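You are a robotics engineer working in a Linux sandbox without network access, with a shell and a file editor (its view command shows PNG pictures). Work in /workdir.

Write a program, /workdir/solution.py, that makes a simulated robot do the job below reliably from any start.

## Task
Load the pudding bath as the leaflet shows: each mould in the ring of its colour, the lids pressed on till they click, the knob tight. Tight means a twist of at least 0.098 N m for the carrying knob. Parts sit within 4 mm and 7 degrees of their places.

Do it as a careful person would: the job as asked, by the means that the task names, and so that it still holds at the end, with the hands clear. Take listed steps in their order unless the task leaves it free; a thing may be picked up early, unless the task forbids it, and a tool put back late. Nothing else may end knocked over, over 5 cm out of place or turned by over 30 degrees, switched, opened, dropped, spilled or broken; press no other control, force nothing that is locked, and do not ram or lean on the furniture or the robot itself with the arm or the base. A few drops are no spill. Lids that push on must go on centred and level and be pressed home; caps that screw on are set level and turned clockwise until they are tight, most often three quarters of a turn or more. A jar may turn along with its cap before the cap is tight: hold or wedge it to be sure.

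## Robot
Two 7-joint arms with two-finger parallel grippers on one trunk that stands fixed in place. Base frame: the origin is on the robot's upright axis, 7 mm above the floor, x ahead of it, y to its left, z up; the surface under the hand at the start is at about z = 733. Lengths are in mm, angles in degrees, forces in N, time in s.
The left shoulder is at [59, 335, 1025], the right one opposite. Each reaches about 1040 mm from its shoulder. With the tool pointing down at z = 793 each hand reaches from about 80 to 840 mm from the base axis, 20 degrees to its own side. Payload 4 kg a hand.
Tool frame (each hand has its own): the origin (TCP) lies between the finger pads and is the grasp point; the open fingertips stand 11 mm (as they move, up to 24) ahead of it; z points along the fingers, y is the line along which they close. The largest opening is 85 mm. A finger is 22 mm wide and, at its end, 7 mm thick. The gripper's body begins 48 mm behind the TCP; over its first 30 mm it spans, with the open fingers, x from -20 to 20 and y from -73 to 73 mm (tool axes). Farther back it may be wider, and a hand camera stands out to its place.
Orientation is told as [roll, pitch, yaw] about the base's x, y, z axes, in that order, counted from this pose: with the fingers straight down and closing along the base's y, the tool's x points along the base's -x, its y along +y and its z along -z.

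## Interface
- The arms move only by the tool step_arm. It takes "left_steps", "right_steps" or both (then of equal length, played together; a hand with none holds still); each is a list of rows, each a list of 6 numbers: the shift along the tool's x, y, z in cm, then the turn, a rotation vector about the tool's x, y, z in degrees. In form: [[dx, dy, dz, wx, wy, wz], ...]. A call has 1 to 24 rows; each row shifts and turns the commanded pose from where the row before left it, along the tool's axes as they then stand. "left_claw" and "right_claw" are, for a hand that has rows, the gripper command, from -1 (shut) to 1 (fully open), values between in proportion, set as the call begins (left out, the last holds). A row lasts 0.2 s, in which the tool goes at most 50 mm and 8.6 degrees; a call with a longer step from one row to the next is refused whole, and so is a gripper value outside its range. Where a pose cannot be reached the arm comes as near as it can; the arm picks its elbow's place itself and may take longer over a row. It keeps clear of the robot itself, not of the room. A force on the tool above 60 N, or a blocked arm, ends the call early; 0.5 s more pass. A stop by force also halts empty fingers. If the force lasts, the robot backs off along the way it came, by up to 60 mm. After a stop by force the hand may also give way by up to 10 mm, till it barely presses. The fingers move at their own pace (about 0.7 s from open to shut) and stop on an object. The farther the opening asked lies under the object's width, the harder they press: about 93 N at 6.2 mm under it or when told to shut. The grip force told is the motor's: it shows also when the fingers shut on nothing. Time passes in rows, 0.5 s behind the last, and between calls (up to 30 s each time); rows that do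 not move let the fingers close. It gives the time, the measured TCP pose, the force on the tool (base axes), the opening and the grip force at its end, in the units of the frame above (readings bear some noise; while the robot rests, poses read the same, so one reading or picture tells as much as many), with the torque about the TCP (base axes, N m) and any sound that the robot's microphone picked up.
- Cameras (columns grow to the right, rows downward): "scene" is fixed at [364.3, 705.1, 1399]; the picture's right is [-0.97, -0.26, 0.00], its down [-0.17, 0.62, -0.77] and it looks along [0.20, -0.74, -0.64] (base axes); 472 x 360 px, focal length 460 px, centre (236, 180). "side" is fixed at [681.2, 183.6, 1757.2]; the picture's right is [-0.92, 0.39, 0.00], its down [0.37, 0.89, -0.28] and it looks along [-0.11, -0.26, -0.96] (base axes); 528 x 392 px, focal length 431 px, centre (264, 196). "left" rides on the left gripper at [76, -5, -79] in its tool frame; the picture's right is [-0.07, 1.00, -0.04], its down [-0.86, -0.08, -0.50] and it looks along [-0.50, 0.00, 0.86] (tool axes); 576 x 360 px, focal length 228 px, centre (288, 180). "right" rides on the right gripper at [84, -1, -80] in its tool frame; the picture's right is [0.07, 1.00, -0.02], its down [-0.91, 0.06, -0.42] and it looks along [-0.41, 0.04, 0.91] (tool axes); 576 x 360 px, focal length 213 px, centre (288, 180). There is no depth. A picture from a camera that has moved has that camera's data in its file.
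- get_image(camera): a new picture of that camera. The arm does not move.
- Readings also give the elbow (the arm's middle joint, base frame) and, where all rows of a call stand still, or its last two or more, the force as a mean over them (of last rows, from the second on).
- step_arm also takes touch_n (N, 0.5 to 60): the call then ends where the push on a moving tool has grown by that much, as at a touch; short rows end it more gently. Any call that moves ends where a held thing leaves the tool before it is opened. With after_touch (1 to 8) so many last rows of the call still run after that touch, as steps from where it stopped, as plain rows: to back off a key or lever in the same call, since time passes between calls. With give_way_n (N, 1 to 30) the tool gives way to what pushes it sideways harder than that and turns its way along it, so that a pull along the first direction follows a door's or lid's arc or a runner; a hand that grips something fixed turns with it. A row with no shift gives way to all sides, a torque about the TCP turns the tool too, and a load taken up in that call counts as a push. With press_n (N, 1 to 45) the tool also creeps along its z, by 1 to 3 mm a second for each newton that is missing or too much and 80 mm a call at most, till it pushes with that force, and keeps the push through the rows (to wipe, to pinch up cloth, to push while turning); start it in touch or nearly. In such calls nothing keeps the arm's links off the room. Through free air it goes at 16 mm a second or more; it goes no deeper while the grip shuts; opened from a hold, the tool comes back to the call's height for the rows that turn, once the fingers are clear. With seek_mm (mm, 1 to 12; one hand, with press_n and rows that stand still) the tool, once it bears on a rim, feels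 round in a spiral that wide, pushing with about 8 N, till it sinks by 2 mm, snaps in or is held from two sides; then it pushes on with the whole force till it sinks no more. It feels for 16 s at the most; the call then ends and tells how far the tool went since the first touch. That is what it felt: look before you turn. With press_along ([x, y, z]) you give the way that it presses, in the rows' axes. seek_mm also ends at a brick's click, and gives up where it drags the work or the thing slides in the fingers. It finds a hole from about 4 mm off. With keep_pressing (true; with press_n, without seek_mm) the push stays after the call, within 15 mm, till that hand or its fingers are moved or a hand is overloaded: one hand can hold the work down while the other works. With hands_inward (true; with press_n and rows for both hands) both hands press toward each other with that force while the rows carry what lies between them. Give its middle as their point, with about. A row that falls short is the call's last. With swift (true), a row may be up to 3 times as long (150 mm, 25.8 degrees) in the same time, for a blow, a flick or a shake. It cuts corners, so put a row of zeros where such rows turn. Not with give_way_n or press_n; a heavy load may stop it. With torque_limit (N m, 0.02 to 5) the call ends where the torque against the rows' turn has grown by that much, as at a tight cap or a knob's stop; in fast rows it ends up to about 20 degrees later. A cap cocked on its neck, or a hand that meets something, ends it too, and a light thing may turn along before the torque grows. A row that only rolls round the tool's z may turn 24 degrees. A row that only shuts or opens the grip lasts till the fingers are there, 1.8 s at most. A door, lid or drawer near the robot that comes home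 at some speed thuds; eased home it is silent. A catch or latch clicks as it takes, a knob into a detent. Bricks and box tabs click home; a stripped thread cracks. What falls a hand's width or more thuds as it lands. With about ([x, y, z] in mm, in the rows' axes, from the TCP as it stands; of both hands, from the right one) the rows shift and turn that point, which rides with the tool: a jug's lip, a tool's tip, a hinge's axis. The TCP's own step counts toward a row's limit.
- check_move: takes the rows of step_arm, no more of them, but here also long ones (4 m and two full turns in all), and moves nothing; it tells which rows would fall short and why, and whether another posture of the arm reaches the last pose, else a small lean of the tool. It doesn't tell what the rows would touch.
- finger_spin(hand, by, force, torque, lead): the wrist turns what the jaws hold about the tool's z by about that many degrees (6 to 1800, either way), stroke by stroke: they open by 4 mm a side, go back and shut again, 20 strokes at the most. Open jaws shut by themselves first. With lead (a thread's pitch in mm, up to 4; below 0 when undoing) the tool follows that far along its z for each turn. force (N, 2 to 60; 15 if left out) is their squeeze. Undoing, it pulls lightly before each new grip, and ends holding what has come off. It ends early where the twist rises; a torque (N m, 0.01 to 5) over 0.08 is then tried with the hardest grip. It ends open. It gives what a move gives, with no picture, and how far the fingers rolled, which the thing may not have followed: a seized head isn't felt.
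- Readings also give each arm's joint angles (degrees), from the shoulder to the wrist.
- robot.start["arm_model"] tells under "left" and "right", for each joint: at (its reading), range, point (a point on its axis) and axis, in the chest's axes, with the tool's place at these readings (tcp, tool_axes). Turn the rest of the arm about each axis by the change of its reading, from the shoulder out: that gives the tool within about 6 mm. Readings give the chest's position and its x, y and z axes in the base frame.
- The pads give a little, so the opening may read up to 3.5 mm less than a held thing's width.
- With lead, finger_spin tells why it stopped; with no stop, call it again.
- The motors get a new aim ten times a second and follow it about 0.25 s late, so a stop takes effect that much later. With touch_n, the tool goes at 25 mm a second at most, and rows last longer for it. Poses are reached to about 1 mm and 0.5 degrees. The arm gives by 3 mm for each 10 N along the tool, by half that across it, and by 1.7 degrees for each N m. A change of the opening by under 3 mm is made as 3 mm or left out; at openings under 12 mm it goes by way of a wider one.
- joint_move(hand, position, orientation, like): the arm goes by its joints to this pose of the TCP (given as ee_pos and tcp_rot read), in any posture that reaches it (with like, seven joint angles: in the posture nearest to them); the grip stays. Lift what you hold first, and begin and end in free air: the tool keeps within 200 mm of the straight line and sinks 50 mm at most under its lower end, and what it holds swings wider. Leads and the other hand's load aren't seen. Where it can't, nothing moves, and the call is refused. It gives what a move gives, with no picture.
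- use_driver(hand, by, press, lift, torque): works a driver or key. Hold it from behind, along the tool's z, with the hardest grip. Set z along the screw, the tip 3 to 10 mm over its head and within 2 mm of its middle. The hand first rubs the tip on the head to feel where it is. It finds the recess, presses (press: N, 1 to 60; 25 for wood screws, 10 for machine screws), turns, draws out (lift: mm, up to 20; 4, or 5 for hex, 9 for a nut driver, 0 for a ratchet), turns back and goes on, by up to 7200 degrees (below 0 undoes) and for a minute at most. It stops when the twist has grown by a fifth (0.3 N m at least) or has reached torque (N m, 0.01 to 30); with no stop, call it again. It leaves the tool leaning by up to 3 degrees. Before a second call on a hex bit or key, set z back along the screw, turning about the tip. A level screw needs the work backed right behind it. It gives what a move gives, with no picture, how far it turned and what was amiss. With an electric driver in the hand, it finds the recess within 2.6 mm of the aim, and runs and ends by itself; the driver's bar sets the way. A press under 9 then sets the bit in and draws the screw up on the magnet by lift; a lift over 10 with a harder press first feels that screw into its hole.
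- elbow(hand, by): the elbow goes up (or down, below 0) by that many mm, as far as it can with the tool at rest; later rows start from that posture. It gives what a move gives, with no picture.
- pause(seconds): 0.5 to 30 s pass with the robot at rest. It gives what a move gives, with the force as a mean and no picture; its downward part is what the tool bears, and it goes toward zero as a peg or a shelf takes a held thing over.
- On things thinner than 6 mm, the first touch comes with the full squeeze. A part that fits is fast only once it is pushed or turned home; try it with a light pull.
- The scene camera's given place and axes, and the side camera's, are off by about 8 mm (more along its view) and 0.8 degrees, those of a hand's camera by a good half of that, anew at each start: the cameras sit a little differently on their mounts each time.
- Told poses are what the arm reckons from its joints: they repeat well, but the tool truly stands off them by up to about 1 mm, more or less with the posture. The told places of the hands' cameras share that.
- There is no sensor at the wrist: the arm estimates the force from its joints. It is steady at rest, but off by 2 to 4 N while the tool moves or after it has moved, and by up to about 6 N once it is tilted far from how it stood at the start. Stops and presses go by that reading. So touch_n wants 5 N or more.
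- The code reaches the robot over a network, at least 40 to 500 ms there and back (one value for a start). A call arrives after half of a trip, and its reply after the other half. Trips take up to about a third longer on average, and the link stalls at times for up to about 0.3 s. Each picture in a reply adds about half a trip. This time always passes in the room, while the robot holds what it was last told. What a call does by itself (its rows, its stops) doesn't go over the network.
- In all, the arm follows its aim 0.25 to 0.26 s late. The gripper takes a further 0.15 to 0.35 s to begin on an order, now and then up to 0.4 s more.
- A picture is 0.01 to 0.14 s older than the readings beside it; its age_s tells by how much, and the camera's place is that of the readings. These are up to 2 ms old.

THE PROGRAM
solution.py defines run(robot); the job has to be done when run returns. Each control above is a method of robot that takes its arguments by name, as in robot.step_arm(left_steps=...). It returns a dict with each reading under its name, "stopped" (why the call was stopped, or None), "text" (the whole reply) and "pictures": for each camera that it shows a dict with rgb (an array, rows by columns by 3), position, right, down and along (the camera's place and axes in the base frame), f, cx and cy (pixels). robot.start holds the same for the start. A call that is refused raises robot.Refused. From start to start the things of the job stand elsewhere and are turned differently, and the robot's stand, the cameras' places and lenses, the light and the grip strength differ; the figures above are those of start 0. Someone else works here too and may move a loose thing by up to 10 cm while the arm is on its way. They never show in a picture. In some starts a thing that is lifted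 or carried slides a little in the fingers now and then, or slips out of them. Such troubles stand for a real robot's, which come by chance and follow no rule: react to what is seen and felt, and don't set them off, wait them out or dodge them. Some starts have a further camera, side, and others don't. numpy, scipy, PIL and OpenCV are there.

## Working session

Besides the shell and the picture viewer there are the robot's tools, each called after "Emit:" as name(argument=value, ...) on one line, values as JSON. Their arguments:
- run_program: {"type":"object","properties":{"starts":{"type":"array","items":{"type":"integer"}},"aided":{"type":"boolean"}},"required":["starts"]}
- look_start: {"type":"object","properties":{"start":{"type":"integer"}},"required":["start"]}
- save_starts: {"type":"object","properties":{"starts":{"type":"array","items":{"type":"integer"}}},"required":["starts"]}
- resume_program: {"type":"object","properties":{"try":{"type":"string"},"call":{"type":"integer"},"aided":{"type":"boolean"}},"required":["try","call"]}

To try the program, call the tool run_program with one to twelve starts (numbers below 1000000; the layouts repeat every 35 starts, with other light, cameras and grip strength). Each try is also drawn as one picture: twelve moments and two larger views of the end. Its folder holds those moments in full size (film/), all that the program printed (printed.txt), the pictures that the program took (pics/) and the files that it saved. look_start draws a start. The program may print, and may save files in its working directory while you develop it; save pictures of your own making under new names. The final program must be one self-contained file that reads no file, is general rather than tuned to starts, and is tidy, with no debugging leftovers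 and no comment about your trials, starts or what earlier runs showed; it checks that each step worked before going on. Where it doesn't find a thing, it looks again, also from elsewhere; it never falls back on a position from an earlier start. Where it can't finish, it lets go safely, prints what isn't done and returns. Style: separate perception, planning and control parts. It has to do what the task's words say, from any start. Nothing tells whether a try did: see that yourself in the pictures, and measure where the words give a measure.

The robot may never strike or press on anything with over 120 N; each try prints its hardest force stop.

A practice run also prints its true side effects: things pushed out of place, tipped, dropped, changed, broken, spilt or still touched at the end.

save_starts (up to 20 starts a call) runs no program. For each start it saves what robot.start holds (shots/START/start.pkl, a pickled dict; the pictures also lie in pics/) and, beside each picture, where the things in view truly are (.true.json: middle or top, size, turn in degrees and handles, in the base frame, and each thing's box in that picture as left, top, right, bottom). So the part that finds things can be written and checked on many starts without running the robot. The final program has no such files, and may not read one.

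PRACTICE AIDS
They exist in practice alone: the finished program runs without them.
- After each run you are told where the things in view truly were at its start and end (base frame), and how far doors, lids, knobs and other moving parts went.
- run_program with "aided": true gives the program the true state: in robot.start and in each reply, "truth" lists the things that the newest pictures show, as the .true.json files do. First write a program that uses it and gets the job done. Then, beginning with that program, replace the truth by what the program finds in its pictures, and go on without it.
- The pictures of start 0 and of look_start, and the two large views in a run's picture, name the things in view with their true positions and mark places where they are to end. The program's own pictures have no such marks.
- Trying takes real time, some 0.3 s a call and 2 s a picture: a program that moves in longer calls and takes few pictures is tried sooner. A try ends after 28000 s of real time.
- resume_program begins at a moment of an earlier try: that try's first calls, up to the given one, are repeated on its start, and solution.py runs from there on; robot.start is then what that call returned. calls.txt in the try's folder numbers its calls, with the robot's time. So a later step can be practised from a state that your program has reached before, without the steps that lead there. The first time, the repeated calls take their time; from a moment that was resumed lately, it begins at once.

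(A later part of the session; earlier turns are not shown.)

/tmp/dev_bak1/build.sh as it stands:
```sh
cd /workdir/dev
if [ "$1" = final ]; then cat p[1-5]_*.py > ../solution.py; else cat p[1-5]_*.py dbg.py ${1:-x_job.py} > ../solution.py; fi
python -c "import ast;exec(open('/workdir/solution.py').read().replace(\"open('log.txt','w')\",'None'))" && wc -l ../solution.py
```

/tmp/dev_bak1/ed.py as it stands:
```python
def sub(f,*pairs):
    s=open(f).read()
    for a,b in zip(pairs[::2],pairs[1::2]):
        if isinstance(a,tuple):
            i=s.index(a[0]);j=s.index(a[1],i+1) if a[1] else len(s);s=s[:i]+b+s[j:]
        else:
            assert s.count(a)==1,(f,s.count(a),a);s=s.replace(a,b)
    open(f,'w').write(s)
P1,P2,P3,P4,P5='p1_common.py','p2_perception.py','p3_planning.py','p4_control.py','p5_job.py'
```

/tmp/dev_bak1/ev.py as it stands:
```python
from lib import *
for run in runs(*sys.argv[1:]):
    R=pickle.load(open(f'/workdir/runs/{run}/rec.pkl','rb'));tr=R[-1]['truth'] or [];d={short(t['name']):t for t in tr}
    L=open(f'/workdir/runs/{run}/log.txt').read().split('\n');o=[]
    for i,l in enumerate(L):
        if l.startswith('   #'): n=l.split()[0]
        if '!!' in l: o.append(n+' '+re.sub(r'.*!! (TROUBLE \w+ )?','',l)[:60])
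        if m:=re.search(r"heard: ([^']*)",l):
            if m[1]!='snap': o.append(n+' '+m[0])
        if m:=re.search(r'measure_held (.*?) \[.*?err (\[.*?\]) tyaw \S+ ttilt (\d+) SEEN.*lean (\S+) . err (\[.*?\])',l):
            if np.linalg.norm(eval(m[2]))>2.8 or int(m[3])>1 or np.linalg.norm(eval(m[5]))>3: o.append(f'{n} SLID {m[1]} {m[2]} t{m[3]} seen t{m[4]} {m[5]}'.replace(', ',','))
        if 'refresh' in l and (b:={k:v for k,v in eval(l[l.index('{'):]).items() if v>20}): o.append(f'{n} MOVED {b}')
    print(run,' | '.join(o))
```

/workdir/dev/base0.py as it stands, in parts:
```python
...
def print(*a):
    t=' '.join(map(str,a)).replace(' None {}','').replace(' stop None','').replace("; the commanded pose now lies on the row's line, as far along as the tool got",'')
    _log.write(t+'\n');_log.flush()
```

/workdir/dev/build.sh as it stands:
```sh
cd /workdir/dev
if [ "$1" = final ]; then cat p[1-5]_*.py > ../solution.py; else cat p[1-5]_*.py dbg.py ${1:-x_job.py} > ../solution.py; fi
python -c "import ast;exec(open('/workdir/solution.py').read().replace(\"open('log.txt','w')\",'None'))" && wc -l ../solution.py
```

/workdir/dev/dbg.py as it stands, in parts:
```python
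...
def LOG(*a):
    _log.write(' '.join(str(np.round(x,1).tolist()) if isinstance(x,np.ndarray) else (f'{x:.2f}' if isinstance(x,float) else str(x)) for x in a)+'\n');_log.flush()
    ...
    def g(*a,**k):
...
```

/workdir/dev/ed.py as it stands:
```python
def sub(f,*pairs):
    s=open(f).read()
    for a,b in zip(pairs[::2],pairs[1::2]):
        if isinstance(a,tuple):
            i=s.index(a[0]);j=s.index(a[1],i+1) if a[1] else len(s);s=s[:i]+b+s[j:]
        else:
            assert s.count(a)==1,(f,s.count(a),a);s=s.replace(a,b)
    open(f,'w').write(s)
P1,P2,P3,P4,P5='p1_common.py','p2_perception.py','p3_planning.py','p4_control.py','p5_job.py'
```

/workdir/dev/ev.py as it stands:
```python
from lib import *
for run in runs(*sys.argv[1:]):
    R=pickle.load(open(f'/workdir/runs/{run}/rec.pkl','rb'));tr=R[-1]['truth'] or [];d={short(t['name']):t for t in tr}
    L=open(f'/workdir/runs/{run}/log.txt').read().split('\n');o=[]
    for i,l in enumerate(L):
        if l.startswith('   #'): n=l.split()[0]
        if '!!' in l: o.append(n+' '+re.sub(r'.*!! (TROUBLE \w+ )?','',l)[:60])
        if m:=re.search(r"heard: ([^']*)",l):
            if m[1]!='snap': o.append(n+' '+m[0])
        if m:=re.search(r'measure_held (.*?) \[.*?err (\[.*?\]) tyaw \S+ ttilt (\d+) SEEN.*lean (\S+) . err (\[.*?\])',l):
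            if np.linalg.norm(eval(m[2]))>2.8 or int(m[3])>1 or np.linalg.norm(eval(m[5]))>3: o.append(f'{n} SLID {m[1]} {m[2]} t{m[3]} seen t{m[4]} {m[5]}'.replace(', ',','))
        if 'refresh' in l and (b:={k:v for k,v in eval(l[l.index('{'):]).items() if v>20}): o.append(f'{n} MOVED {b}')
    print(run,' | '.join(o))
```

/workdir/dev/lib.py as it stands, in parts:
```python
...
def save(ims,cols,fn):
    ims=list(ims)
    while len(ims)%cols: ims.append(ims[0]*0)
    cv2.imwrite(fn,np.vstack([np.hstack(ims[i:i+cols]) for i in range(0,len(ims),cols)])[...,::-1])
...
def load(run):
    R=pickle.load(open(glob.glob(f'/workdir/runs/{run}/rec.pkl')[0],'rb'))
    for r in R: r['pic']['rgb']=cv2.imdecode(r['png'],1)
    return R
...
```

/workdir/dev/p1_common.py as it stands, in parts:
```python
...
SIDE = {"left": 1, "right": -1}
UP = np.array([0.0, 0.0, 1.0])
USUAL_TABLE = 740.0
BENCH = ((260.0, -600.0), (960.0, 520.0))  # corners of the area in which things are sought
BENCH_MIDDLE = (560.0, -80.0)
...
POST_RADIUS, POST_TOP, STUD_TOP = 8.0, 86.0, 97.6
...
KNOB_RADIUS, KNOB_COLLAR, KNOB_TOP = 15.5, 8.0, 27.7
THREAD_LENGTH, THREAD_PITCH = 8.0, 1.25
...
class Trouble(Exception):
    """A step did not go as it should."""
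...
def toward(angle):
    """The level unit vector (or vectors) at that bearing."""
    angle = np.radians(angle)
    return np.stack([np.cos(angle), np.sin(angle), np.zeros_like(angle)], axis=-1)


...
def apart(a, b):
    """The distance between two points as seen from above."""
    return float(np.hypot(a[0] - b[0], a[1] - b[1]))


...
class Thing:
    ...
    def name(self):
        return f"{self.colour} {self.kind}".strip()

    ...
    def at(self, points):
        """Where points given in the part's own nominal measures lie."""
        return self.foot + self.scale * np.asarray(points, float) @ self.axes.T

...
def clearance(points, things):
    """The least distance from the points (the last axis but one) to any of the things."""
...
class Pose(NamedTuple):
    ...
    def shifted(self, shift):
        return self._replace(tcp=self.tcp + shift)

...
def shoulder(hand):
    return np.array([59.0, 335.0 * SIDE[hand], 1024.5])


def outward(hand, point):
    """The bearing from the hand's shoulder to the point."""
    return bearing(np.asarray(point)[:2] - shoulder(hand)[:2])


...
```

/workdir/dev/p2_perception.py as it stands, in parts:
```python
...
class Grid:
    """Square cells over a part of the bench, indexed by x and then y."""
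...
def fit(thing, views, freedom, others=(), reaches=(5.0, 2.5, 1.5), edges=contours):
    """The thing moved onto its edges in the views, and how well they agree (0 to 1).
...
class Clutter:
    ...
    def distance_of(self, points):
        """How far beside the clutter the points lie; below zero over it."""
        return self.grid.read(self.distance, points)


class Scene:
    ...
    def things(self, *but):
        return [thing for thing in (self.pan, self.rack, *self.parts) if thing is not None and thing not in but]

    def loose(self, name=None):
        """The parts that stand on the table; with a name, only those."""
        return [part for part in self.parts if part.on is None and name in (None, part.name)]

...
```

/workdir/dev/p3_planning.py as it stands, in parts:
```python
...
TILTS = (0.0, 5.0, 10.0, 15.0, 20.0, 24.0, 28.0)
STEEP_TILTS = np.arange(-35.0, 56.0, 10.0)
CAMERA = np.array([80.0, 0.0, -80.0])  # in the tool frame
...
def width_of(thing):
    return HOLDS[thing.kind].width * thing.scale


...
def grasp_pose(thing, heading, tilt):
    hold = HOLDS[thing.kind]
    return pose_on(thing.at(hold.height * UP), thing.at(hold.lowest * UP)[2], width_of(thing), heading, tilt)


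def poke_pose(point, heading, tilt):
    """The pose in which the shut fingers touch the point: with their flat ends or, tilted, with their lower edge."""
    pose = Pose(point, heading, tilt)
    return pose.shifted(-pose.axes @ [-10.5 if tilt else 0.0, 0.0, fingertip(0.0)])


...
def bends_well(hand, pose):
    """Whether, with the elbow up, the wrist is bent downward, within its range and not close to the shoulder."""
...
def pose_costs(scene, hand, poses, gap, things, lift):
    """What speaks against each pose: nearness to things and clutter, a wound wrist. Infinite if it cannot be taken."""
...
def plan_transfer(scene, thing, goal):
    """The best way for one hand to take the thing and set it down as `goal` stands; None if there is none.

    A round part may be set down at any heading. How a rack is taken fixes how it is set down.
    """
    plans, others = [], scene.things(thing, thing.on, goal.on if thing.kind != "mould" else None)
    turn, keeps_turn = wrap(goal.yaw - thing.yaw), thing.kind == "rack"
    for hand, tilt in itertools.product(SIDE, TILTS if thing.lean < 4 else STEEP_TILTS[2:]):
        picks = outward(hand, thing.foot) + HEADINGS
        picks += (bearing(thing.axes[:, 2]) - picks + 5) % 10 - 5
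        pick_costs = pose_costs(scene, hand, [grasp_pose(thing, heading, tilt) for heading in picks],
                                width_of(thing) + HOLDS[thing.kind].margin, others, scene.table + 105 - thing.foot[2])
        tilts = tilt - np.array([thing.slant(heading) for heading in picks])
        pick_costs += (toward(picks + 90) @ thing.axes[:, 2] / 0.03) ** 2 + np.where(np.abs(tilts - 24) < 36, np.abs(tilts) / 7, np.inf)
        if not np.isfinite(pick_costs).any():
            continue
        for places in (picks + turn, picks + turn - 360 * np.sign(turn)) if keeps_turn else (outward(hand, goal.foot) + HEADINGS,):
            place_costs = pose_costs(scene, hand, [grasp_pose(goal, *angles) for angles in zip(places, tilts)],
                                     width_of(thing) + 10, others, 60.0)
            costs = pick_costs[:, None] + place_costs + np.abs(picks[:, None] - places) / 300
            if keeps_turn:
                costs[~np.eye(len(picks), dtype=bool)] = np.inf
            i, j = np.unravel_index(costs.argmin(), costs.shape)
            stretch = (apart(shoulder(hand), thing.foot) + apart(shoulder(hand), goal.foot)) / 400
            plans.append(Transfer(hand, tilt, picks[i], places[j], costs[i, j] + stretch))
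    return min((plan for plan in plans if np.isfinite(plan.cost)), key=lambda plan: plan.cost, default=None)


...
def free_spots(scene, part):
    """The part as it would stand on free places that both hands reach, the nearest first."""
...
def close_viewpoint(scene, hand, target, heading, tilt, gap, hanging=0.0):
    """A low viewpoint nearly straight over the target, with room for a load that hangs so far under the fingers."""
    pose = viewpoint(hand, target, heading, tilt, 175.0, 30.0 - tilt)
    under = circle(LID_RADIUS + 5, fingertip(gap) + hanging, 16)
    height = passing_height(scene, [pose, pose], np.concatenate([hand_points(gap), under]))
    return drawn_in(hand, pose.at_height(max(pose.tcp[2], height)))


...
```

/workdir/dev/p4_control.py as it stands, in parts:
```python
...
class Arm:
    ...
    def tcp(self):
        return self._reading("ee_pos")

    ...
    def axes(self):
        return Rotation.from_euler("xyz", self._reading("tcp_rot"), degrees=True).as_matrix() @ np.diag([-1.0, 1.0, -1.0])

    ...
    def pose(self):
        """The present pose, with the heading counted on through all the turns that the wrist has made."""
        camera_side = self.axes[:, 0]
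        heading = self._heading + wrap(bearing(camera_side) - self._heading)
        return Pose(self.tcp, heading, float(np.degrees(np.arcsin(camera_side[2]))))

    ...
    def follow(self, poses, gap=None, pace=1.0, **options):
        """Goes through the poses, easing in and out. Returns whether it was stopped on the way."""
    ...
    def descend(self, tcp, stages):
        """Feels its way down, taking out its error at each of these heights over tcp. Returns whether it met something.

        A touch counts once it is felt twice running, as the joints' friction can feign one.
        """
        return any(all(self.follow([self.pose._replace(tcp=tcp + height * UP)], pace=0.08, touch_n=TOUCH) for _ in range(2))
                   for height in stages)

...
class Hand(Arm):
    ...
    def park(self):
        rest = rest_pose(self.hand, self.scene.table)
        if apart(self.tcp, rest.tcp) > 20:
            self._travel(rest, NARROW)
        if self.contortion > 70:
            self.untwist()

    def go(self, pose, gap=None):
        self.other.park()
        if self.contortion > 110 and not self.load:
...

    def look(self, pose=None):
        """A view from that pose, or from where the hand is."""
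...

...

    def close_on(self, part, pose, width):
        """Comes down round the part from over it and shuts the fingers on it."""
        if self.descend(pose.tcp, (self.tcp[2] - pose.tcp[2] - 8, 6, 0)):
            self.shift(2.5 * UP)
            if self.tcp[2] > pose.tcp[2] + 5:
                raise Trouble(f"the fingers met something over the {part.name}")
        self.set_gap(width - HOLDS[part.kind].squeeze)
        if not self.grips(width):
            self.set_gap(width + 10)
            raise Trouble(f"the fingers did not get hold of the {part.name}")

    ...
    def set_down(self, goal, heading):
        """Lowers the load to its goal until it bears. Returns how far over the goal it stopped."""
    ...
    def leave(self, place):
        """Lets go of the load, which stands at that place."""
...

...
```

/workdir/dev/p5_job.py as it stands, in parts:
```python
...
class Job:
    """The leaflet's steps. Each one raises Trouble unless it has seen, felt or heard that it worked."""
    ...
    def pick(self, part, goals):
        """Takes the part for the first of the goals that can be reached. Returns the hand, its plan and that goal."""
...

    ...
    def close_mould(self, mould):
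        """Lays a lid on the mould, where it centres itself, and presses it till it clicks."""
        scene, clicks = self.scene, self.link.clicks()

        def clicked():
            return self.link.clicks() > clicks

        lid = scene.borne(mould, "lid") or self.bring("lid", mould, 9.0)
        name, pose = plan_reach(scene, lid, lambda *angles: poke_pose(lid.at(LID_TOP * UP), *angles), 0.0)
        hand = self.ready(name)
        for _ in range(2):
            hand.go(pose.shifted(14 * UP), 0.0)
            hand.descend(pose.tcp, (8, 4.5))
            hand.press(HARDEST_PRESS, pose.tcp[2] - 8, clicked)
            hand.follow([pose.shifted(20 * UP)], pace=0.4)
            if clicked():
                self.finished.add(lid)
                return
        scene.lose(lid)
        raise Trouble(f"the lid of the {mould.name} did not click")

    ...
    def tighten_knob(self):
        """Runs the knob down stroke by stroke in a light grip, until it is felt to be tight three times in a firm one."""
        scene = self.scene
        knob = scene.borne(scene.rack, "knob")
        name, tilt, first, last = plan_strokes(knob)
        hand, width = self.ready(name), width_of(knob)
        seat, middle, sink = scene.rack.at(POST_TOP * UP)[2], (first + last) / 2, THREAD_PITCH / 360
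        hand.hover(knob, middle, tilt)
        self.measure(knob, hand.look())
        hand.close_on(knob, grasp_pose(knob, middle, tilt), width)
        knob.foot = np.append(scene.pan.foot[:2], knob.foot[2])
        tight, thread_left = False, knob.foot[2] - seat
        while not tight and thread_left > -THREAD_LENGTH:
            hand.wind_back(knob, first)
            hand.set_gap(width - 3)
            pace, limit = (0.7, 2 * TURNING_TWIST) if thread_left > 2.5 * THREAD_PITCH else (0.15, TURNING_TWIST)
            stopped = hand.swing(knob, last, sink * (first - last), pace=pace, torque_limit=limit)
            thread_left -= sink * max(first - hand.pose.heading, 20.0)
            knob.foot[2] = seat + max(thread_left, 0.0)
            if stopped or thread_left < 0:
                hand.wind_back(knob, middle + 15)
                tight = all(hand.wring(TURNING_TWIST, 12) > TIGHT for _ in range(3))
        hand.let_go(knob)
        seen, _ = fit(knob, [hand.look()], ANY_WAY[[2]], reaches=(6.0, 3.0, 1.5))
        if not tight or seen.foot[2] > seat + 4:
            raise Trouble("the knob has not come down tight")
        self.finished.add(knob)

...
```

View /workdir/dev/a.png

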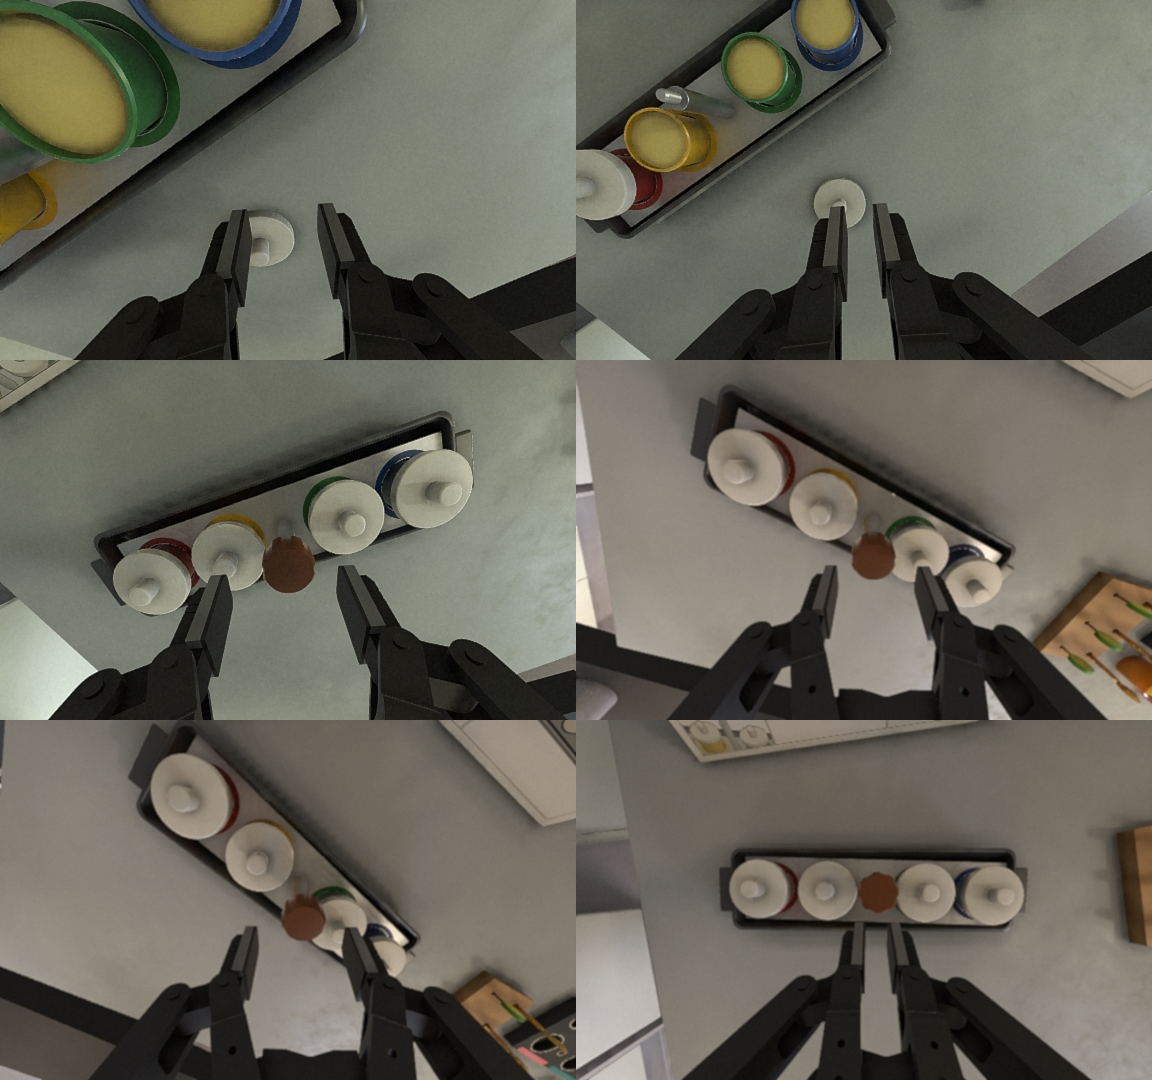

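```bash
cd /workdir/dev; cat > e1.py <<'EOF'
from ed import *
sub(P1,'(960.0, 520.0))','(1020.0, 520.0))')
sub(P3,'''STEEP_TILTS = np''','''FAR_TILTS = (32.0, 36.0, 40.0, 45.0, 50.0)  # for parts that are out of reach otherwise
STEEP_TILTS = np''','''itertools.product(SIDE, TILTS if thing.lean < 4''','''itertools.product(SIDE, TILTS + FAR_TILTS if thing.lean < 4''',
'''        pick_costs += (toward(picks + 90) @ thing.axes[:, 2] / 0.03) ** 2 + np.where(np.abs(tilts - 24) < 36, np.abs(tilts) / 7, np.inf)
''','''        steep = np.maximum(tilts - TILTS[-1], 0)
        pick_costs += (toward(picks + 90) @ thing.axes[:, 2] / 0.03) ** 2
        pick_costs += np.where(np.abs(tilts - 24) < 36, np.abs(tilts) / 7 + steep, np.inf)
''','''            place_costs = pose_costs(scene, hand, [grasp_pose(goal, *angles) for angles in zip(places, tilts)],
                                     width_of(thing) + 10, others, 60.0)
''','''            poses = [grasp_pose(goal, *angles) for angles in zip(places, tilts)]
            place_costs = pose_costs(scene, hand, poses, width_of(thing) + 10, others, 60.0)
            place_costs += np.minimum(steep, 2) * [not bends_well(hand, pose) for pose in poses]
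''','''175.0, 30.0 - tilt)''','''175.0, 30.0 - tilt - 3.5 * max(tilt - TILTS[-1], 0))''')
sub(P4,'''    def close_on(self, part, pose, width):''','''    def poke(self, pose, stages):
        """Brings the shut fingers down toward the pose by these stages. Returns how far over it they stop."""
        self.go(pose.shifted((stages[0] + 6) * UP), 0.0)
        self.descend(pose.tcp, stages)
        return self.tcp[2] - pose.tcp[2]

    def close_on(self, part, pose, width):''')
sub(P5,'''            hand.go(pose.shifted(14 * UP), 0.0)
            hand.descend(pose.tcp, (8, 4.5))
''','''            hand.poke(pose, (8, 4.5))
''',('''        seen, _ = fit(knob, [hand.look()]''','''        self.finished.add(knob)'''),'''        pose = poke_pose(scene.rack.at((POST_TOP + KNOB_TOP) * UP), middle, tilt)
        proud = hand.poke(pose, (THREAD_LENGTH + 4, -4))
        hand.follow([pose.shifted(20 * UP)], pace=0.4)
        if not tight or proud > THREAD_LENGTH / 2:
            raise Trouble("the knob has not come down tight")
''')
EOF
python e1.py
echo "_wrap(Hand,'poke',lambda r,*a:f'{r:.1f}')" >> x_job.py
cp x_job.py x_far.py; cat >> x_far.py <<'EOF'
_br=Job.bring;_D={'done':set()}
def _b(job,name,base,slack):
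    sc=job.scene;g=_D.setdefault('rng',np.random.default_rng(int(abs(job.link.robot.start['left_ee_pos'][0])*10)))
    kind=name.split()[-1]
    if kind not in _D['done'] and name!='red mould':
        _D['done'].add(kind)
        part=min(sc.loose(name),key=lambda p:apart(p.foot,base.foot))
        spots=Grid(((800,-560),(1000,480)),10.).points.reshape(-1,3)+sc.table*UP
        room=np.minimum(clearance(spots[:,None],sc.things(part)),sc.clutter.distance_of(spots))
        d=np.array([min(apart(s,shoulder(h)) for h in SIDE) for s in spots]);want=g.uniform(875,940)
        ok=np.nonzero((room>42)&(d>850))[0];ok=ok[np.argsort(abs(d[ok]-want))]
        goals=[replace(part,foot=spots[i],on=None) for i in ok[:6]]
        if goals:
            for _ in range(2):
                hand,plan,goal=job.pick(part,goals+free_spots(sc,part));hand.set_down(goal,plan.place_heading);hand.leave(goal)
                if goal in goals: break
            LOG('!! FAR',name,goal.foot,plan);print('far',name,goal.foot.round(),plan.tilt)
            hand.park();part.foot=part.foot-g.uniform(60,100)*toward(outward(hand.hand,part.foot)+g.uniform(-40,40))
            _lo=sc.loose;sc.loose=lambda n=None:[p for p in _lo(n) if n is None or p is part or n!=name]
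            try: return _br(job,name,base,slack)
            finally: del sc.loose
        print('no far spot')
    return _br(job,name,base,slack)
Job.bring=_b
_pt=plan_transfer
def plan_transfer(scene,thing,goal):
    global TILTS,FAR_TILTS
    keep=TILTS,FAR_TILTS
    if thing.kind=='rack' and thing.on is None:
        class _T(tuple):
            def __add__(s,o): return o
        TILTS=_T(TILTS);FAR_TILTS=(42.,)
    try: return _pt(scene,thing,goal)
    finally: TILTS,FAR_TILTS=keep
EOF
sh build.sh x_far.py
```

```text
2034 ../solution.py
```

Emit:
run_program(starts=[189,190,182,187,213,180], aided=true)

```text
start 189: the program ran to its end; ended at 1391 s after 696 calls; force stops 0; side effects: none; picture: runs/043_start189/film.png
truly, at the start (base frame, mm): black iron pan middle [727.0, 64.0, 766.0], turned -85.0 degrees; mould rack middle [835.0, 43.0, 795.0], turned -87.0 degrees; red pudding mould middle [605.0, -51.0, 771.0], turned -79.0 degrees; yellow pudding mould middle [841.0, 251.0, 771.0], turned 138.0 degrees; green pudding mould middle [631.0, 17.0, 771.0], turned -97.0 degrees; blue pudding mould middle [588.0, 100.0, 771.0], turned 120.0 degrees; mould lid middle [559.0, 219.0, 759.0], turned 148.0 degrees; mould lid middle [736.0, 350.0, 759.0], turned -36.0 degrees; mould lid middle [514.0, -78.0, 759.0], turned -11.0 degrees; mould lid middle [612.0, -191.0, 759.0], turned -45.0 degrees; carrying knob middle [756.0, -202.0, 760.0], turned -147.0 degrees; lime pick middle [620.0, -285.0, 779.0], turned -96.0 degrees; tasting spoon middle [617.0, -335.0, 791.0], turned -96.0 degrees; lime pick middle [677.0, -291.0, 779.0], turned -96.0 degrees; tasting spoon middle [670.0, -341.0, 791.0], turned -96.0 degrees; lime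 pick middle [727.0, -293.0, 779.0], turned -96.0 degrees
truly, at the end (base frame, mm): black iron pan middle [727.0, 64.0, 766.0], turned -85.0 degrees; mould rack middle [727.0, 63.0, 801.0], turned -86.0 degrees; red pudding mould middle [718.0, 184.0, 784.0], turned -23.0 degrees; yellow pudding mould middle [724.0, 115.0, 784.0], turned 79.0 degrees; green pudding mould middle [730.0, 14.0, 784.0], turned -123.0 degrees; blue pudding mould middle [736.0, -57.0, 784.0], turned 133.0 degrees; mould lid middle [718.0, 184.0, 817.0], turned 139.0 degrees; mould lid middle [724.0, 115.0, 817.0], turned -65.0 degrees; mould lid middle [730.0, 14.0, 817.0], turned -17.0 degrees; mould lid middle [736.0, -57.0, 817.0], turned -33.0 degrees; carrying knob middle [727.0, 63.0, 852.0], turned 155.0 degrees; orange pudding pot middle [555.0, -465.0, 772.0], turned -107.0 degrees; pink pudding pot middle [538.0, -548.0, 772.0], turned -45.0 degrees; tasting spoon middle [617.0, -335.0, 791.0], turned -96.0 degrees; lime pick middle [620.0, -285.0, 779.0], turned -96.0 degrees; tasting spoon middle [670.0, -341.0, 791.0], turned -96.0 degrees
far yellow mould [ 990. -230.  747.] 45.0
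Mishap: the fingers met something over the yellow mould.
Mishap: the fingers met something over the yellow mould.
far lid [ 980. -270.  745.] 40.0
far knob [990. 340. 745.] 45.0
The pudding bath is loaded.
calls 696 pics 128 cpu 101

start 190: the program ran to its end; ended at 1247 s after 607 calls; force stops 1, the hardest at 62 N; side effects: none; picture: runs/043_start190/film.png
truly, at the start (base frame, mm): black iron pan middle [714.0, -75.0, 760.0], turned -97.0 degrees; mould rack middle [833.0, -100.0, 789.0], turned -95.0 degrees; red pudding mould middle [586.0, 206.0, 765.0], turned -148.0 degrees; yellow pudding mould middle [707.0, -337.0, 765.0], turned -2.0 degrees; green pudding mould middle [486.0, -165.0, 765.0], turned -20.0 degrees; blue pudding mould middle [576.0, -158.0, 765.0], turned -6.0 degrees; mould lid middle [507.0, 3.0, 752.0], turned -114.0 degrees; mould lid middle [541.0, -226.0, 752.0], turned 104.0 degrees; mould lid middle [805.0, -373.0, 752.0], turned -96.0 degrees; mould lid middle [583.0, -361.0, 752.0], turned -53.0 degrees; carrying knob middle [735.0, 180.0, 753.0], turned -92.0 degrees; lime pick middle [546.0, -451.0, 772.0], turned -77.0 degrees; lime pick middle [600.0, -438.0, 772.0], turned -76.0 degrees; lime pick middle [652.0, -426.0, 772.0], turned -77.0 degrees; tasting spoon middle [559.0, -504.0, 785.0], turned -77.0 degrees; tasting spoon middle [612.0, -491.0, 785.0], turned -77.0 degrees
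truly, at the end (base frame, mm): black iron pan middle [714.0, -75.0, 760.0], turned -97.0 degrees; mould rack middle [715.0, -75.0, 795.0], turned -97.0 degrees; red pudding mould middle [727.0, 46.0, 778.0], turned -152.0 degrees; yellow pudding mould middle [720.0, -24.0, 778.0], turned 113.0 degrees; green pudding mould middle [709.0, -126.0, 778.0], turned -11.0 degrees; blue pudding mould middle [702.0, -193.0, 778.0], turned 5.0 degrees; mould lid middle [727.0, 46.0, 811.0], turned -109.0 degrees; mould lid middle [720.0, -24.0, 811.0], turned 130.0 degrees; mould lid middle [709.0, -126.0, 811.0], turned -68.0 degrees; mould lid middle [702.0, -193.0, 811.0], turned -51.0 degrees; carrying knob middle [715.0, -75.0, 846.0], turned -86.0 degrees; lime pick middle [546.0, -451.0, 772.0], turned -77.0 degrees; tasting spoon middle [559.0, -504.0, 785.0], turned -77.0 degrees; lime pick middle [600.0, -438.0, 772.0], turned -76.0 degrees; tasting spoon middle [612.0, -491.0, 785.0], turned -77.0 degrees; orange pudding pot middle [486.0, -609.0, 764.0], turned -69.0 degrees
Mishap: the yellow mould found nothing to rest on.
Mishap: the right hand was stopped on its way.
far knob [930. 120. 738.] 36.0
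The pudding bath is loaded.
calls 607 pics 125 cpu 136

start 182: the program ran to its end; ended at 1343 s after 701 calls; force stops 0; side effects: none; picture: runs/043_start182/film.png
truly, at the start (base frame, mm): black iron pan middle [677.0, 49.0, 767.0], turned -99.0 degrees; mould rack middle [813.0, 30.0, 796.0], turned -90.0 degrees; red pudding mould middle [831.0, -242.0, 772.0], turned -89.0 degrees; yellow pudding mould middle [464.0, -35.0, 772.0], turned 122.0 degrees; green pudding mould middle [509.0, 167.0, 772.0], turned -149.0 degrees; blue pudding mould middle [527.0, 65.0, 772.0], turned -90.0 degrees; mould lid middle [763.0, -190.0, 759.0], turned 116.0 degrees; mould lid middle [777.0, 270.0, 759.0], turned -150.0 degrees; mould lid middle [532.0, -241.0, 759.0], turned -5.0 degrees; mould lid middle [510.0, -115.0, 759.0], turned -128.0 degrees; carrying knob middle [545.0, 272.0, 760.0], turned 148.0 degrees; lime pick middle [647.0, -268.0, 781.0], turned -120.0 degrees; tasting spoon middle [619.0, -317.0, 794.0], turned -120.0 degrees; lime pick middle [694.0, -299.0, 781.0], turned -120.0 degrees; tasting spoon middle [668.0, -345.0, 794.0], turned -120.0 degrees; spoon caddy middle [683.0, -320.0, 756.0], turned -120.0 degrees
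truly, at the end (base frame, mm): black iron pan middle [677.0, 49.0, 767.0], turned -99.0 degrees; mould rack middle [677.0, 48.0, 802.0], turned -100.0 degrees; red pudding mould middle [696.0, 168.0, 785.0], turned -32.0 degrees; yellow pudding mould middle [686.0, 98.0, 785.0], turned 82.0 degrees; green pudding mould middle [669.0, -3.0, 785.0], turned 177.0 degrees; blue pudding mould middle [659.0, -71.0, 785.0], turned -98.0 degrees; mould lid middle [669.0, -3.0, 818.0], turned 173.0 degrees; mould lid middle [696.0, 168.0, 818.0], turned 173.0 degrees; mould lid middle [659.0, -71.0, 818.0], turned -12.0 degrees; mould lid middle [686.0, 98.0, 818.0], turned -129.0 degrees; carrying knob middle [677.0, 48.0, 853.0], turned 102.0 degrees; orange pudding pot middle [549.0, -496.0, 773.0], turned -51.0 degrees; tasting spoon middle [619.0, -317.0, 794.0], turned -120.0 degrees; tasting spoon middle [668.0, -345.0, 794.0], turned -120.0 degrees; lime pick middle [647.0, -268.0, 781.0], turned -120.0 degrees; pink pudding pot middle [562.0, -643.0, 773.0], turned -42.0 degrees
Mishap: the rack slipped out of the fingers.
far yellow mould [ 960. -330.  746.] 36.0
far lid [ 940. -330.  746.] 32.0
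far knob [ 970. -330.  746.] 36.0
The pudding bath is loaded.
calls 701 pics 109 cpu 102

start 187: the program ran to its end; ended at 1305 s after 638 calls; force stops 0; side effects: none; picture: runs/043_start187/film.png
truly, at the start (base frame, mm): black iron pan middle [686.0, -21.0, 757.0], turned -95.0 degrees; mould rack middle [807.0, -80.0, 784.0], turned -96.0 degrees; red pudding mould middle [481.0, 19.0, 762.0], turned -143.0 degrees; yellow pudding mould middle [754.0, -317.0, 762.0], turned -163.0 degrees; green pudding mould middle [545.0, 86.0, 762.0], turned -112.0 degrees; blue pudding mould middle [786.0, 142.0, 762.0], turned 55.0 degrees; mould lid middle [558.0, 209.0, 750.0], turned 142.0 degrees; mould lid middle [531.0, -164.0, 750.0], turned 23.0 degrees; mould lid middle [423.0, -155.0, 750.0], turned -63.0 degrees; mould lid middle [613.0, -336.0, 750.0], turned 172.0 degrees; carrying knob middle [763.0, 204.0, 751.0], turned -88.0 degrees; lime pick middle [539.0, -449.0, 772.0], turned -78.0 degrees; lime pick middle [598.0, -436.0, 772.0], turned -78.0 degrees
truly, at the end (base frame, mm): black iron pan middle [685.0, -20.0, 757.0], turned -95.0 degrees; mould rack middle [685.0, -21.0, 790.0], turned -95.0 degrees; red pudding mould middle [695.0, 91.0, 774.0], turned -136.0 degrees; yellow pudding mould middle [690.0, 26.0, 774.0], turned 158.0 degrees; green pudding mould middle [681.0, -69.0, 774.0], turned -108.0 degrees; blue pudding mould middle [677.0, -133.0, 774.0], turned 16.0 degrees; mould lid middle [695.0, 91.0, 804.0], turned 126.0 degrees; mould lid middle [690.0, 26.0, 804.0], turned 46.0 degrees; mould lid middle [681.0, -69.0, 804.0], turned -48.0 degrees; mould lid middle [677.0, -133.0, 804.0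], turned 168.0 degrees; carrying knob middle [685.0, -21.0, 837.0], turned -24.0 degrees; lime pick middle [539.0, -449.0, 772.0], turned -78.0 degrees; tasting spoon middle [552.0, -500.0, 785.0], turned -78.0 degrees; lime pick middle [598.0, -436.0, 772.0], turned -78.0 degrees; tasting spoon middle [607.0, -488.0, 785.0], turned -78.0 degrees; orange pudding pot middle [461.0, -595.0, 762.0], turned -123.0 degrees
Mishap: the rack slipped out of the fingers.
far yellow mould [ 930. -420.  738.] 32.0
far lid [ 940. -510.  738.] 36.0
far knob [ 970. -400.  738.] 40.0
The pudding bath is loaded.
calls 638 pics 104 cpu 80

start 213: the program ran to its end; ended at 1259 s after 673 calls; force stops 0; side effects: none; picture: runs/043_start213/film.png
truly, at the start (base frame, mm): black iron pan middle [698.0, 3.0, 771.0], turned -90.0 degrees; mould rack middle [838.0, -49.0, 801.0], turned -79.0 degrees; red pudding mould middle [533.0, -187.0, 776.0], turned -176.0 degrees; yellow pudding mould middle [545.0, 78.0, 776.0], turned -77.0 degrees; green pudding mould middle [496.0, -105.0, 776.0], turned -21.0 degrees; blue pudding mould middle [553.0, 160.0, 776.0], turned 118.0 degrees; mould lid middle [782.0, 275.0, 763.0], turned -169.0 degrees; mould lid middle [641.0, 231.0, 763.0], turned 90.0 degrees; mould lid middle [601.0, -86.0, 763.0], turned -50.0 degrees; mould lid middle [748.0, -258.0, 763.0], turned -31.0 degrees; carrying knob middle [662.0, -289.0, 764.0], turned -116.0 degrees; lime pick middle [647.0, -376.0, 783.0], turned -80.0 degrees; lime pick middle [699.0, -368.0, 783.0], turned -80.0 degrees; tasting spoon middle [655.0, -428.0, 796.0], turned -80.0 degrees; tasting spoon middle [709.0, -419.0, 796.0], turned -80.0 degrees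; lime pick middle [754.0, -358.0, 783.0], turned -80.0 degrees
truly, at the end (base frame, mm): black iron pan middle [698.0, 3.0, 771.0], turned -90.0 degrees; mould rack middle [697.0, 3.0, 807.0], turned -90.0 degrees; red pudding mould middle [698.0, 127.0, 790.0], turned -155.0 degrees; yellow pudding mould middle [698.0, 56.0, 790.0], turned -137.0 degrees; green pudding mould middle [696.0, -49.0, 790.0], turned -7.0 degrees; blue pudding mould middle [698.0, -121.0, 790.0], turned 116.0 degrees; mould lid middle [698.0, -121.0, 823.0], turned 165.0 degrees; mould lid middle [698.0, 127.0, 823.0], turned 82.0 degrees; mould lid middle [698.0, 56.0, 823.0], turned -44.0 degrees; mould lid middle [696.0, -49.0, 823.0], turned 2.0 degrees; carrying knob middle [697.0, 3.0, 860.0], turned 77.0 degrees; lime pick middle [647.0, -376.0, 783.0], turned -80.0 degrees; tasting spoon middle [655.0, -428.0, 796.0], turned -80.0 degrees; lime pick middle [699.0, -368.0, 783.0], turned -80.0 degrees; tasting spoon middle [709.0, -419.0, 796.0], turned -80.0 degrees; orange pudding pot middle [665.0, -551.0, 776.0], turned -107.0 degrees
far yellow mould [ 940. -340.  750.] 32.0
Mishap: the lid found nothing to rest on.
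Mishap: the knob found nothing to rest on.
The pudding bath is loaded.
calls 673 pics 125 cpu 131

start 180: the program ran to its end; ended at 1253 s after 656 calls; force stops 1, the hardest at 84 N; side effects: none; picture: runs/043_start180/film.png
truly, at the start (base frame, mm): black iron pan middle [683.0, 43.0, 757.0], turned -97.0 degrees; mould rack middle [789.0, 8.0, 784.0], turned -99.0 degrees; red pudding mould middle [448.0, 19.0, 762.0], turned -11.0 degrees; yellow pudding mould middle [584.0, 50.0, 762.0], turned 91.0 degrees; green pudding mould middle [672.0, -184.0, 762.0], turned 72.0 degrees; blue pudding mould middle [564.0, -159.0, 762.0], turned 28.0 degrees; mould lid middle [431.0, 199.0, 750.0], turned 1.0 degrees; mould lid middle [562.0, 207.0, 750.0], turned 75.0 degrees; mould lid middle [471.0, -73.0, 750.0], turned 139.0 degrees; mould lid middle [588.0, -234.0, 750.0], turned -109.0 degrees; carrying knob middle [590.0, -39.0, 751.0], turned -8.0 degrees; lime pick middle [587.0, -339.0, 772.0], turned -96.0 degrees; tasting spoon middle [583.0, -390.0, 785.0], turned -96.0 degrees; lime pick middle [642.0, -344.0, 772.0], turned -96.0 degrees; tasting spoon middle [638.0, -396.0, 785.0], turned -96.0 degrees; lime pick middle [697.0, -350.0, 772.0], turned -96.0 degrees
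truly, at the end (base frame, mm): black iron pan middle [683.0, 43.0, 757.0], turned -97.0 degrees; mould rack middle [684.0, 43.0, 790.0], turned -97.0 degrees; red pudding mould middle [696.0, 155.0, 774.0], turned 13.0 degrees; yellow pudding mould middle [688.0, 90.0, 774.0], turned 22.0 degrees; green pudding mould middle [678.0, -3.0, 774.0], turned 132.0 degrees; blue pudding mould middle [671.0, -68.0, 774.0], turned 40.0 degrees; mould lid middle [671.0, -68.0, 804.0], turned -26.0 degrees; mould lid middle [696.0, 155.0, 804.0], turned 68.0 degrees; mould lid middle [688.0, 90.0, 804.0], turned 137.0 degrees; mould lid middle [678.0, -3.0, 804.0], turned -81.0 degrees; carrying knob middle [684.0, 43.0, 837.0], turned 19.0 degrees; orange pudding pot middle [478.0, -504.0, 765.0], turned -115.0 degrees; tasting spoon middle [583.0, -390.0, 785.0], turned -96.0 degrees; lime pick middle [587.0, -339.0, 772.0], turned -96.0 degrees; tasting spoon middle [638.0, -396.0, 785.0], turned -96.0 degrees; lime pick middle [642.0, -344.0, 772.0], turned -96.0 degrees
far yellow mould [ 930. -250.  738.] 32.0
Mishap: the green mould slipped out of the fingers.
Mishap: the green mould slipped out of the fingers.
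Mishap: the right hand was stopped on its way.
far knob [ 950. -200.  737.] 36.0
The pudding bath is loaded.
calls 656 pics 154 cpu 174
```

```bash
cd /workdir/dev; python ev.py '043*' | cut -c1-900; for d in ../runs/043_*; do grep "= poke" $d/log.txt | tail -1; done | tr '\n' ' '; for s in 190 180; do echo; grep -B7 -m1 "was stopped" ../runs/043_start$s/log.txt | cut -c1-210; done; grep -B9 -m1 "met something" ../runs/043_start189/log.txt | cut -c1-250
```

```text
043_start180 #124 FAR yellow mould [930.0, -250.0, 737.9] Transfer(hand='right | #127 MOVED {'yellow mould': 119.6} | #138 SLID yellow mould [0.2,0.4,-0.4] t1 seen t4.9 [-2.6,2.1,0.7] | #153 the green mould slipped out of the fingers | #215 the green mould slipped out of the fingers | #262 RIGHT green mould 84 r h-96 t-25 > h-38 t55 c9 | #329 the right hand was stopped on its way | #492 SLID knob [0.1,-0.4,-0.5] t0 seen t0.3 [0.8,0.5,4.8] | #499 FAR knob [950.0, -200.0, 737.4] Transfer(hand='right', tilt= | #502 MOVED {'knob': 73.1}
043_start182 #78 the rack slipped out of the fingers | #134 SLID rack [0.0,0.2,3.6] t1 seen t0.2 [-0.2,-0.1,-0.1] | #173 SLID yellow mould [0.3,0.6,6.4] t4 seen t3.3 [1.6,0.2,2.0] | #180 FAR yellow mould [960.0, -330.0, 745.8] Transfer(hand='right | #183 MOVED {'yellow mould': 81.0} | #288 FAR lid [940.0, -330.0, 745.8] Transfer(hand='right', tilt=3 | #291 MOVED {'lid': 74.7} | #302 SLID lid [-0.6,0.1,-3.4] t0 seen t0.2 [-0.2,0.8,0.8] | #423 FAR knob [970.0, -330.0, 745.8] Transfer(hand='right', tilt= | #426 MOVED {'knob': 82.4}
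043_start187 #61 the rack slipped out of the fingers | #155 MISS yellow mould [755.6, -318.2, 737.8] yaw 0.0 lean 0.0 |  | #157 MOVED {'yellow mould': 67.4} | #165 SLID yellow mould [-0.2,0.0,-0.2] t0 seen t2.2 [2.6,-1.3,1.0] | #172 FAR yellow mould [930.0, -420.0, 738.0] Transfer(hand='right | #175 MOVED {'yellow mould': 74.2} | #204 SLID green mould [1.9,0.7,3.3] t0 seen t0.4 [1.7,-0.9,-1.1] | #249 FAR lid [940.0, -510.0, 738.0] Transfer(hand='right', tilt=3 | #252 MOVED {'lid': 72.1} | #407 SLID knob [2.3,-1.2,0.6] t2 seen t0.3 [1.3,-1.1,5.0] | #414 FAR knob [970.0, -400.0, 737.8] Transfer(hand='right', tilt= | #417 MOVED {'knob': 78.8} | #428 SLID knob [1.4,-0.3,0.3] t0 seen t0.3 [1.5,-0.4,6.4]
043_start189 #140 FAR yellow mould [990.0, -230.0, 746.6] Transfer(hand='right | #143 MOVED {'yellow mould': 63.2} | #149 the fingers met something over the yellow mould | #198 MISS yellow mould [989.7, -229.7, 745.3] yaw 0.0 lean 0.0 |  | #206 the fingers met something over the yellow mould | #333 FAR lid [980.0, -270.0, 745.3] Transfer(hand='right', tilt=4 | #336 MOVED {'lid': 78.7} | #472 FAR knob [990.0, 340.0, 745.3] Transfer(hand='left', tilt=45 | #475 MOVED {'knob': 86.6} | #486 SLID knob [0.2,-1.7,1.3] t0 seen t0.3 [-0.2,-1.0,3.0]
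043_start190 #99 SLID red mould [-1.0,-0.0,-1.5] t0 seen t0.9 [-2.8,0.8,-2.8] | #116 SLID yellow mould [-0.8,-0.7,-1.9] t0 seen t5.5 [-4.8,0.3,-0.8] | #120 the yellow mould found nothing to rest on | #230 MISS lid [506.1, 3.3, 738.4] yaw 0.0 lean 0.0 | err [-0.9, 0 | #239 the right hand was stopped on its way | #436 FAR knob [930.0, 120.0, 738.4] Transfer(hand='left', tilt=36 | #439 MOVED {'knob': 66.7}
043_start213 #108 MISS yellow mould [546.0, 77.3, 748.8] yaw 0.0 lean 0.0 | er | #110 MOVED {'yellow mould': 91.8} | #119 SLID yellow mould [-0.2,-0.4,-1.0] t0 seen t4.1 [-3.7,0.0,-0.8] | #126 FAR yellow mould [940.0, -340.0, 749.8] Transfer(hand='right | #129 MOVED {'yellow mould': 92.7} | #140 SLID yellow mould [-0.6,0.1,3.6] t1 seen t3.1 [-2.5,2.0,0.4] | #197 the lid found nothing to rest on | #393 the knob found nothing to rest on
  = poke -0.1   = poke -1.0   = poke -0.1   = poke -0.5   = poke 0.2   = poke -0.3 
   #234 t446 r x5 [493.8, -3.6, 816.8] h30.0 t39.8 F [1.3, -2.0, 0.9] Mz 0.34 gap 34.80 0.10 {'touch_n': 6.0} 
   #235 t450 r x13 [494.7, -3.6, 782.2] h30.0 t39.8 F [2.3, -2.0, 0.0] Mz 0.46 gap 34.80 0.00 {'touch_n': 6.0} 
   #236 t451 r x4 [494.3, -4.7, 775.0] h30.0 t39.8 F [0.3, -1.8, 1.2] Mz 0.24 gap 34.80 0.00 {'touch_n': 6.0} 
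   #237 t453 r x2 [494.2, -4.6, 775.1] h30.3 t40.1 F [2.4, -2.8, 2.1] Mz 0.31 gap 16.80 66.70  
>> close_mould:red mould/set_down:lid
   #238 t457 r x18 [726.1, -284.2, 851.8] h-3.2 t40.1 F [2.5, -2.4, -1.9] Mz 0.25 gap 16.80 67.20  
   #239 t461 r x17 [938.2, -539.5, 819.8] h-33.5 t40.9 F [3.0, -1.1, -1.5] Mz -0.16 gap 16.80 66.70  ['stops so far: 1, the hardest at 62 N', 'stopped in row 17 (right hand): the force on the tool passed its li
!! TROUBLE set_down the right hand was stopped on its way

   #324 t569 r x12 [550.0, 197.2, 779.4] h40.2 t39.9 F [-0.5, -0.8, 0.4] Mz -0.03 gap 32.80 0.10 {'touch_n': 6.0} 
   #325 t570 r x4 [550.6, 197.7, 774.4] h40.3 t40.0 F [-0.6, 0.0, 0.1] Mz -0.17 gap 32.80 0.10 {'touch_n': 6.0} 
   #326 t572 r x2 [550.6, 197.7, 774.4] h40.3 t40.0 F [-0.6, -0.1, 0.1] Mz -0.17 gap 15.50 68.30  
>> close_mould:red mould/set_down:lid
   #327 t575 r x14 [667.6, 3.0, 883.9] h26.1 t40.2 F [-0.4, 0.7, -1.4] Mz -0.06 gap 15.50 67.50  
   #328 t578 r x14 [847.4, -296.7, 883.7] h4.5 t40.0 F [-1.2, 0.3, -0.2] Mz -0.03 gap 15.50 68.10  
   #329 t582 r x14 [964.9, -485.6, 891.9] h-9.1 t45.0 F [-4.3, 0.1, 2.2] Mz -0.02 gap 15.50 67.90  ['stops so far: 1, the hardest at 84 N', 'stopped in row 13 (right hand): the force on the tool passed its limi
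!! TROUBLE set_down the right hand was stopped on its way
  = refresh {'yellow mould': 63.2}
   #144 t280 r x7 [981.9, -231.7, 826.0] h10.0 t45.0 F [-1.0, 0.5, -2.6] Mz 0.01 gap 68.00 0.00  
   #145 pic 43 right 
  = refresh {'yellow mould': 0.2}
  = approach Transfer(hand='right', tilt=45.0, pick_heading=np.float64(10.0), place_heading=np.float64(-23.054952909147612), cost=np.float64(29.669252636254676)) yellow mould [990.2, -230.1, 745.3] yaw 0.0 lean 0.0 | err [1.2, -0.1, -0.7] tyaw 101 tt
   #146 t282 r x5 [982.1, -231.2, 819.1] h9.9 t44.9 F [-0.3, -0.4, -1.3] Mz 0.15 gap 68.00 0.00 {'touch_n': 6.0} 
   #147 t284 r x6 [981.3, -231.5, 809.7] h10.1 t44.9 F [-0.7, 0.8, -0.6] Mz 0.03 gap 68.50 0.10 {'touch_n': 6.0} ['stopped in row 5 (right hand): the force on the tool changed by as much as was asked; the commanded pose now l']
   #148 t286 r x3 [982.5, -231.7, 812.1] h10.4 t45.0 F [0.0, 0.8, -1.9] Mz -0.18 gap 68.00 0.10 {'touch_n': 6.0} ['stopped in row 3 (right hand): the force on the tool changed by as much as was asked; the commanded pose now l']
   #149 t287 r x3 [982.2, -231.7, 814.2] h10.4 t44.9 F [-1.3, -0.5, -1.9] Mz 0.00 gap 68.00 0.10  
!! TROUBLE seat_mould the fingers met something over the yellow mould
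```

```bash
cd /workdir/dev; grep -A9 "#199 \|#200 pic" ../runs/043_start189/log.txt | grep "#20[2-6]" | cut -c1-150; python - <<'EOF'
from lib import *
ims=[]
for s,t in((190,461),(180,582),(189,286)):
    f=min(glob.glob(f'/workdir/runs/043_start{s}/film/*'),key=lambda f:abs(int(f.split('_')[-1][:-5])-t));print(f)
    ims.append(cv2.resize(cv2.imread(f)[...,::-1],(576,360)))
R=load('043_start189');ims.append(R[43]['pic']['rgb'])
for s in(190,180): ims.append(load(f'043_start{s}')[14]['pic']['rgb'])
save(ims,2,'a.png')
EOF
```

```text
   #202 t396 r x5 [982.1, -230.7, 818.3] h10.3 t44.9 F [1.4, -0.1, -2.5] Mz 0.12 gap 68.00 0.00 {'touch_n': 6.0} 
   #203 t398 r x6 [981.6, -231.0, 809.9] h9.8 t45.3 F [-0.5, -1.1, -0.7] Mz 0.33 gap 68.00 1.00 {'touch_n': 6.0} 
   #204 t400 r x5 [980.5, -231.8, 807.9] h10.2 t45.3 F [-3.2, -2.8, -2.0] Mz 0.54 gap 68.00 0.20 {'touch_n': 6.0} ['stopped in row 3 (right hand): the
   #205 t401 r x4 [981.7, -231.1, 809.9] h10.4 t45.3 F [-1.3, -1.2, -2.7] Mz 0.24 gap 68.00 0.10 {'touch_n': 6.0} ['stopped in row 3 (right hand): the
   #206 t402 r x3 [981.4, -231.4, 812.1] h10.3 t44.9 F [-0.8, -1.3, -3.2] Mz 0.23 gap 68.00 0.00  
/workdir/runs/043_start190/film/06_409s.png
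/workdir/runs/043_start180/film/07_554s.png
/workdir/runs/043_start189/film/05_306s.png
```

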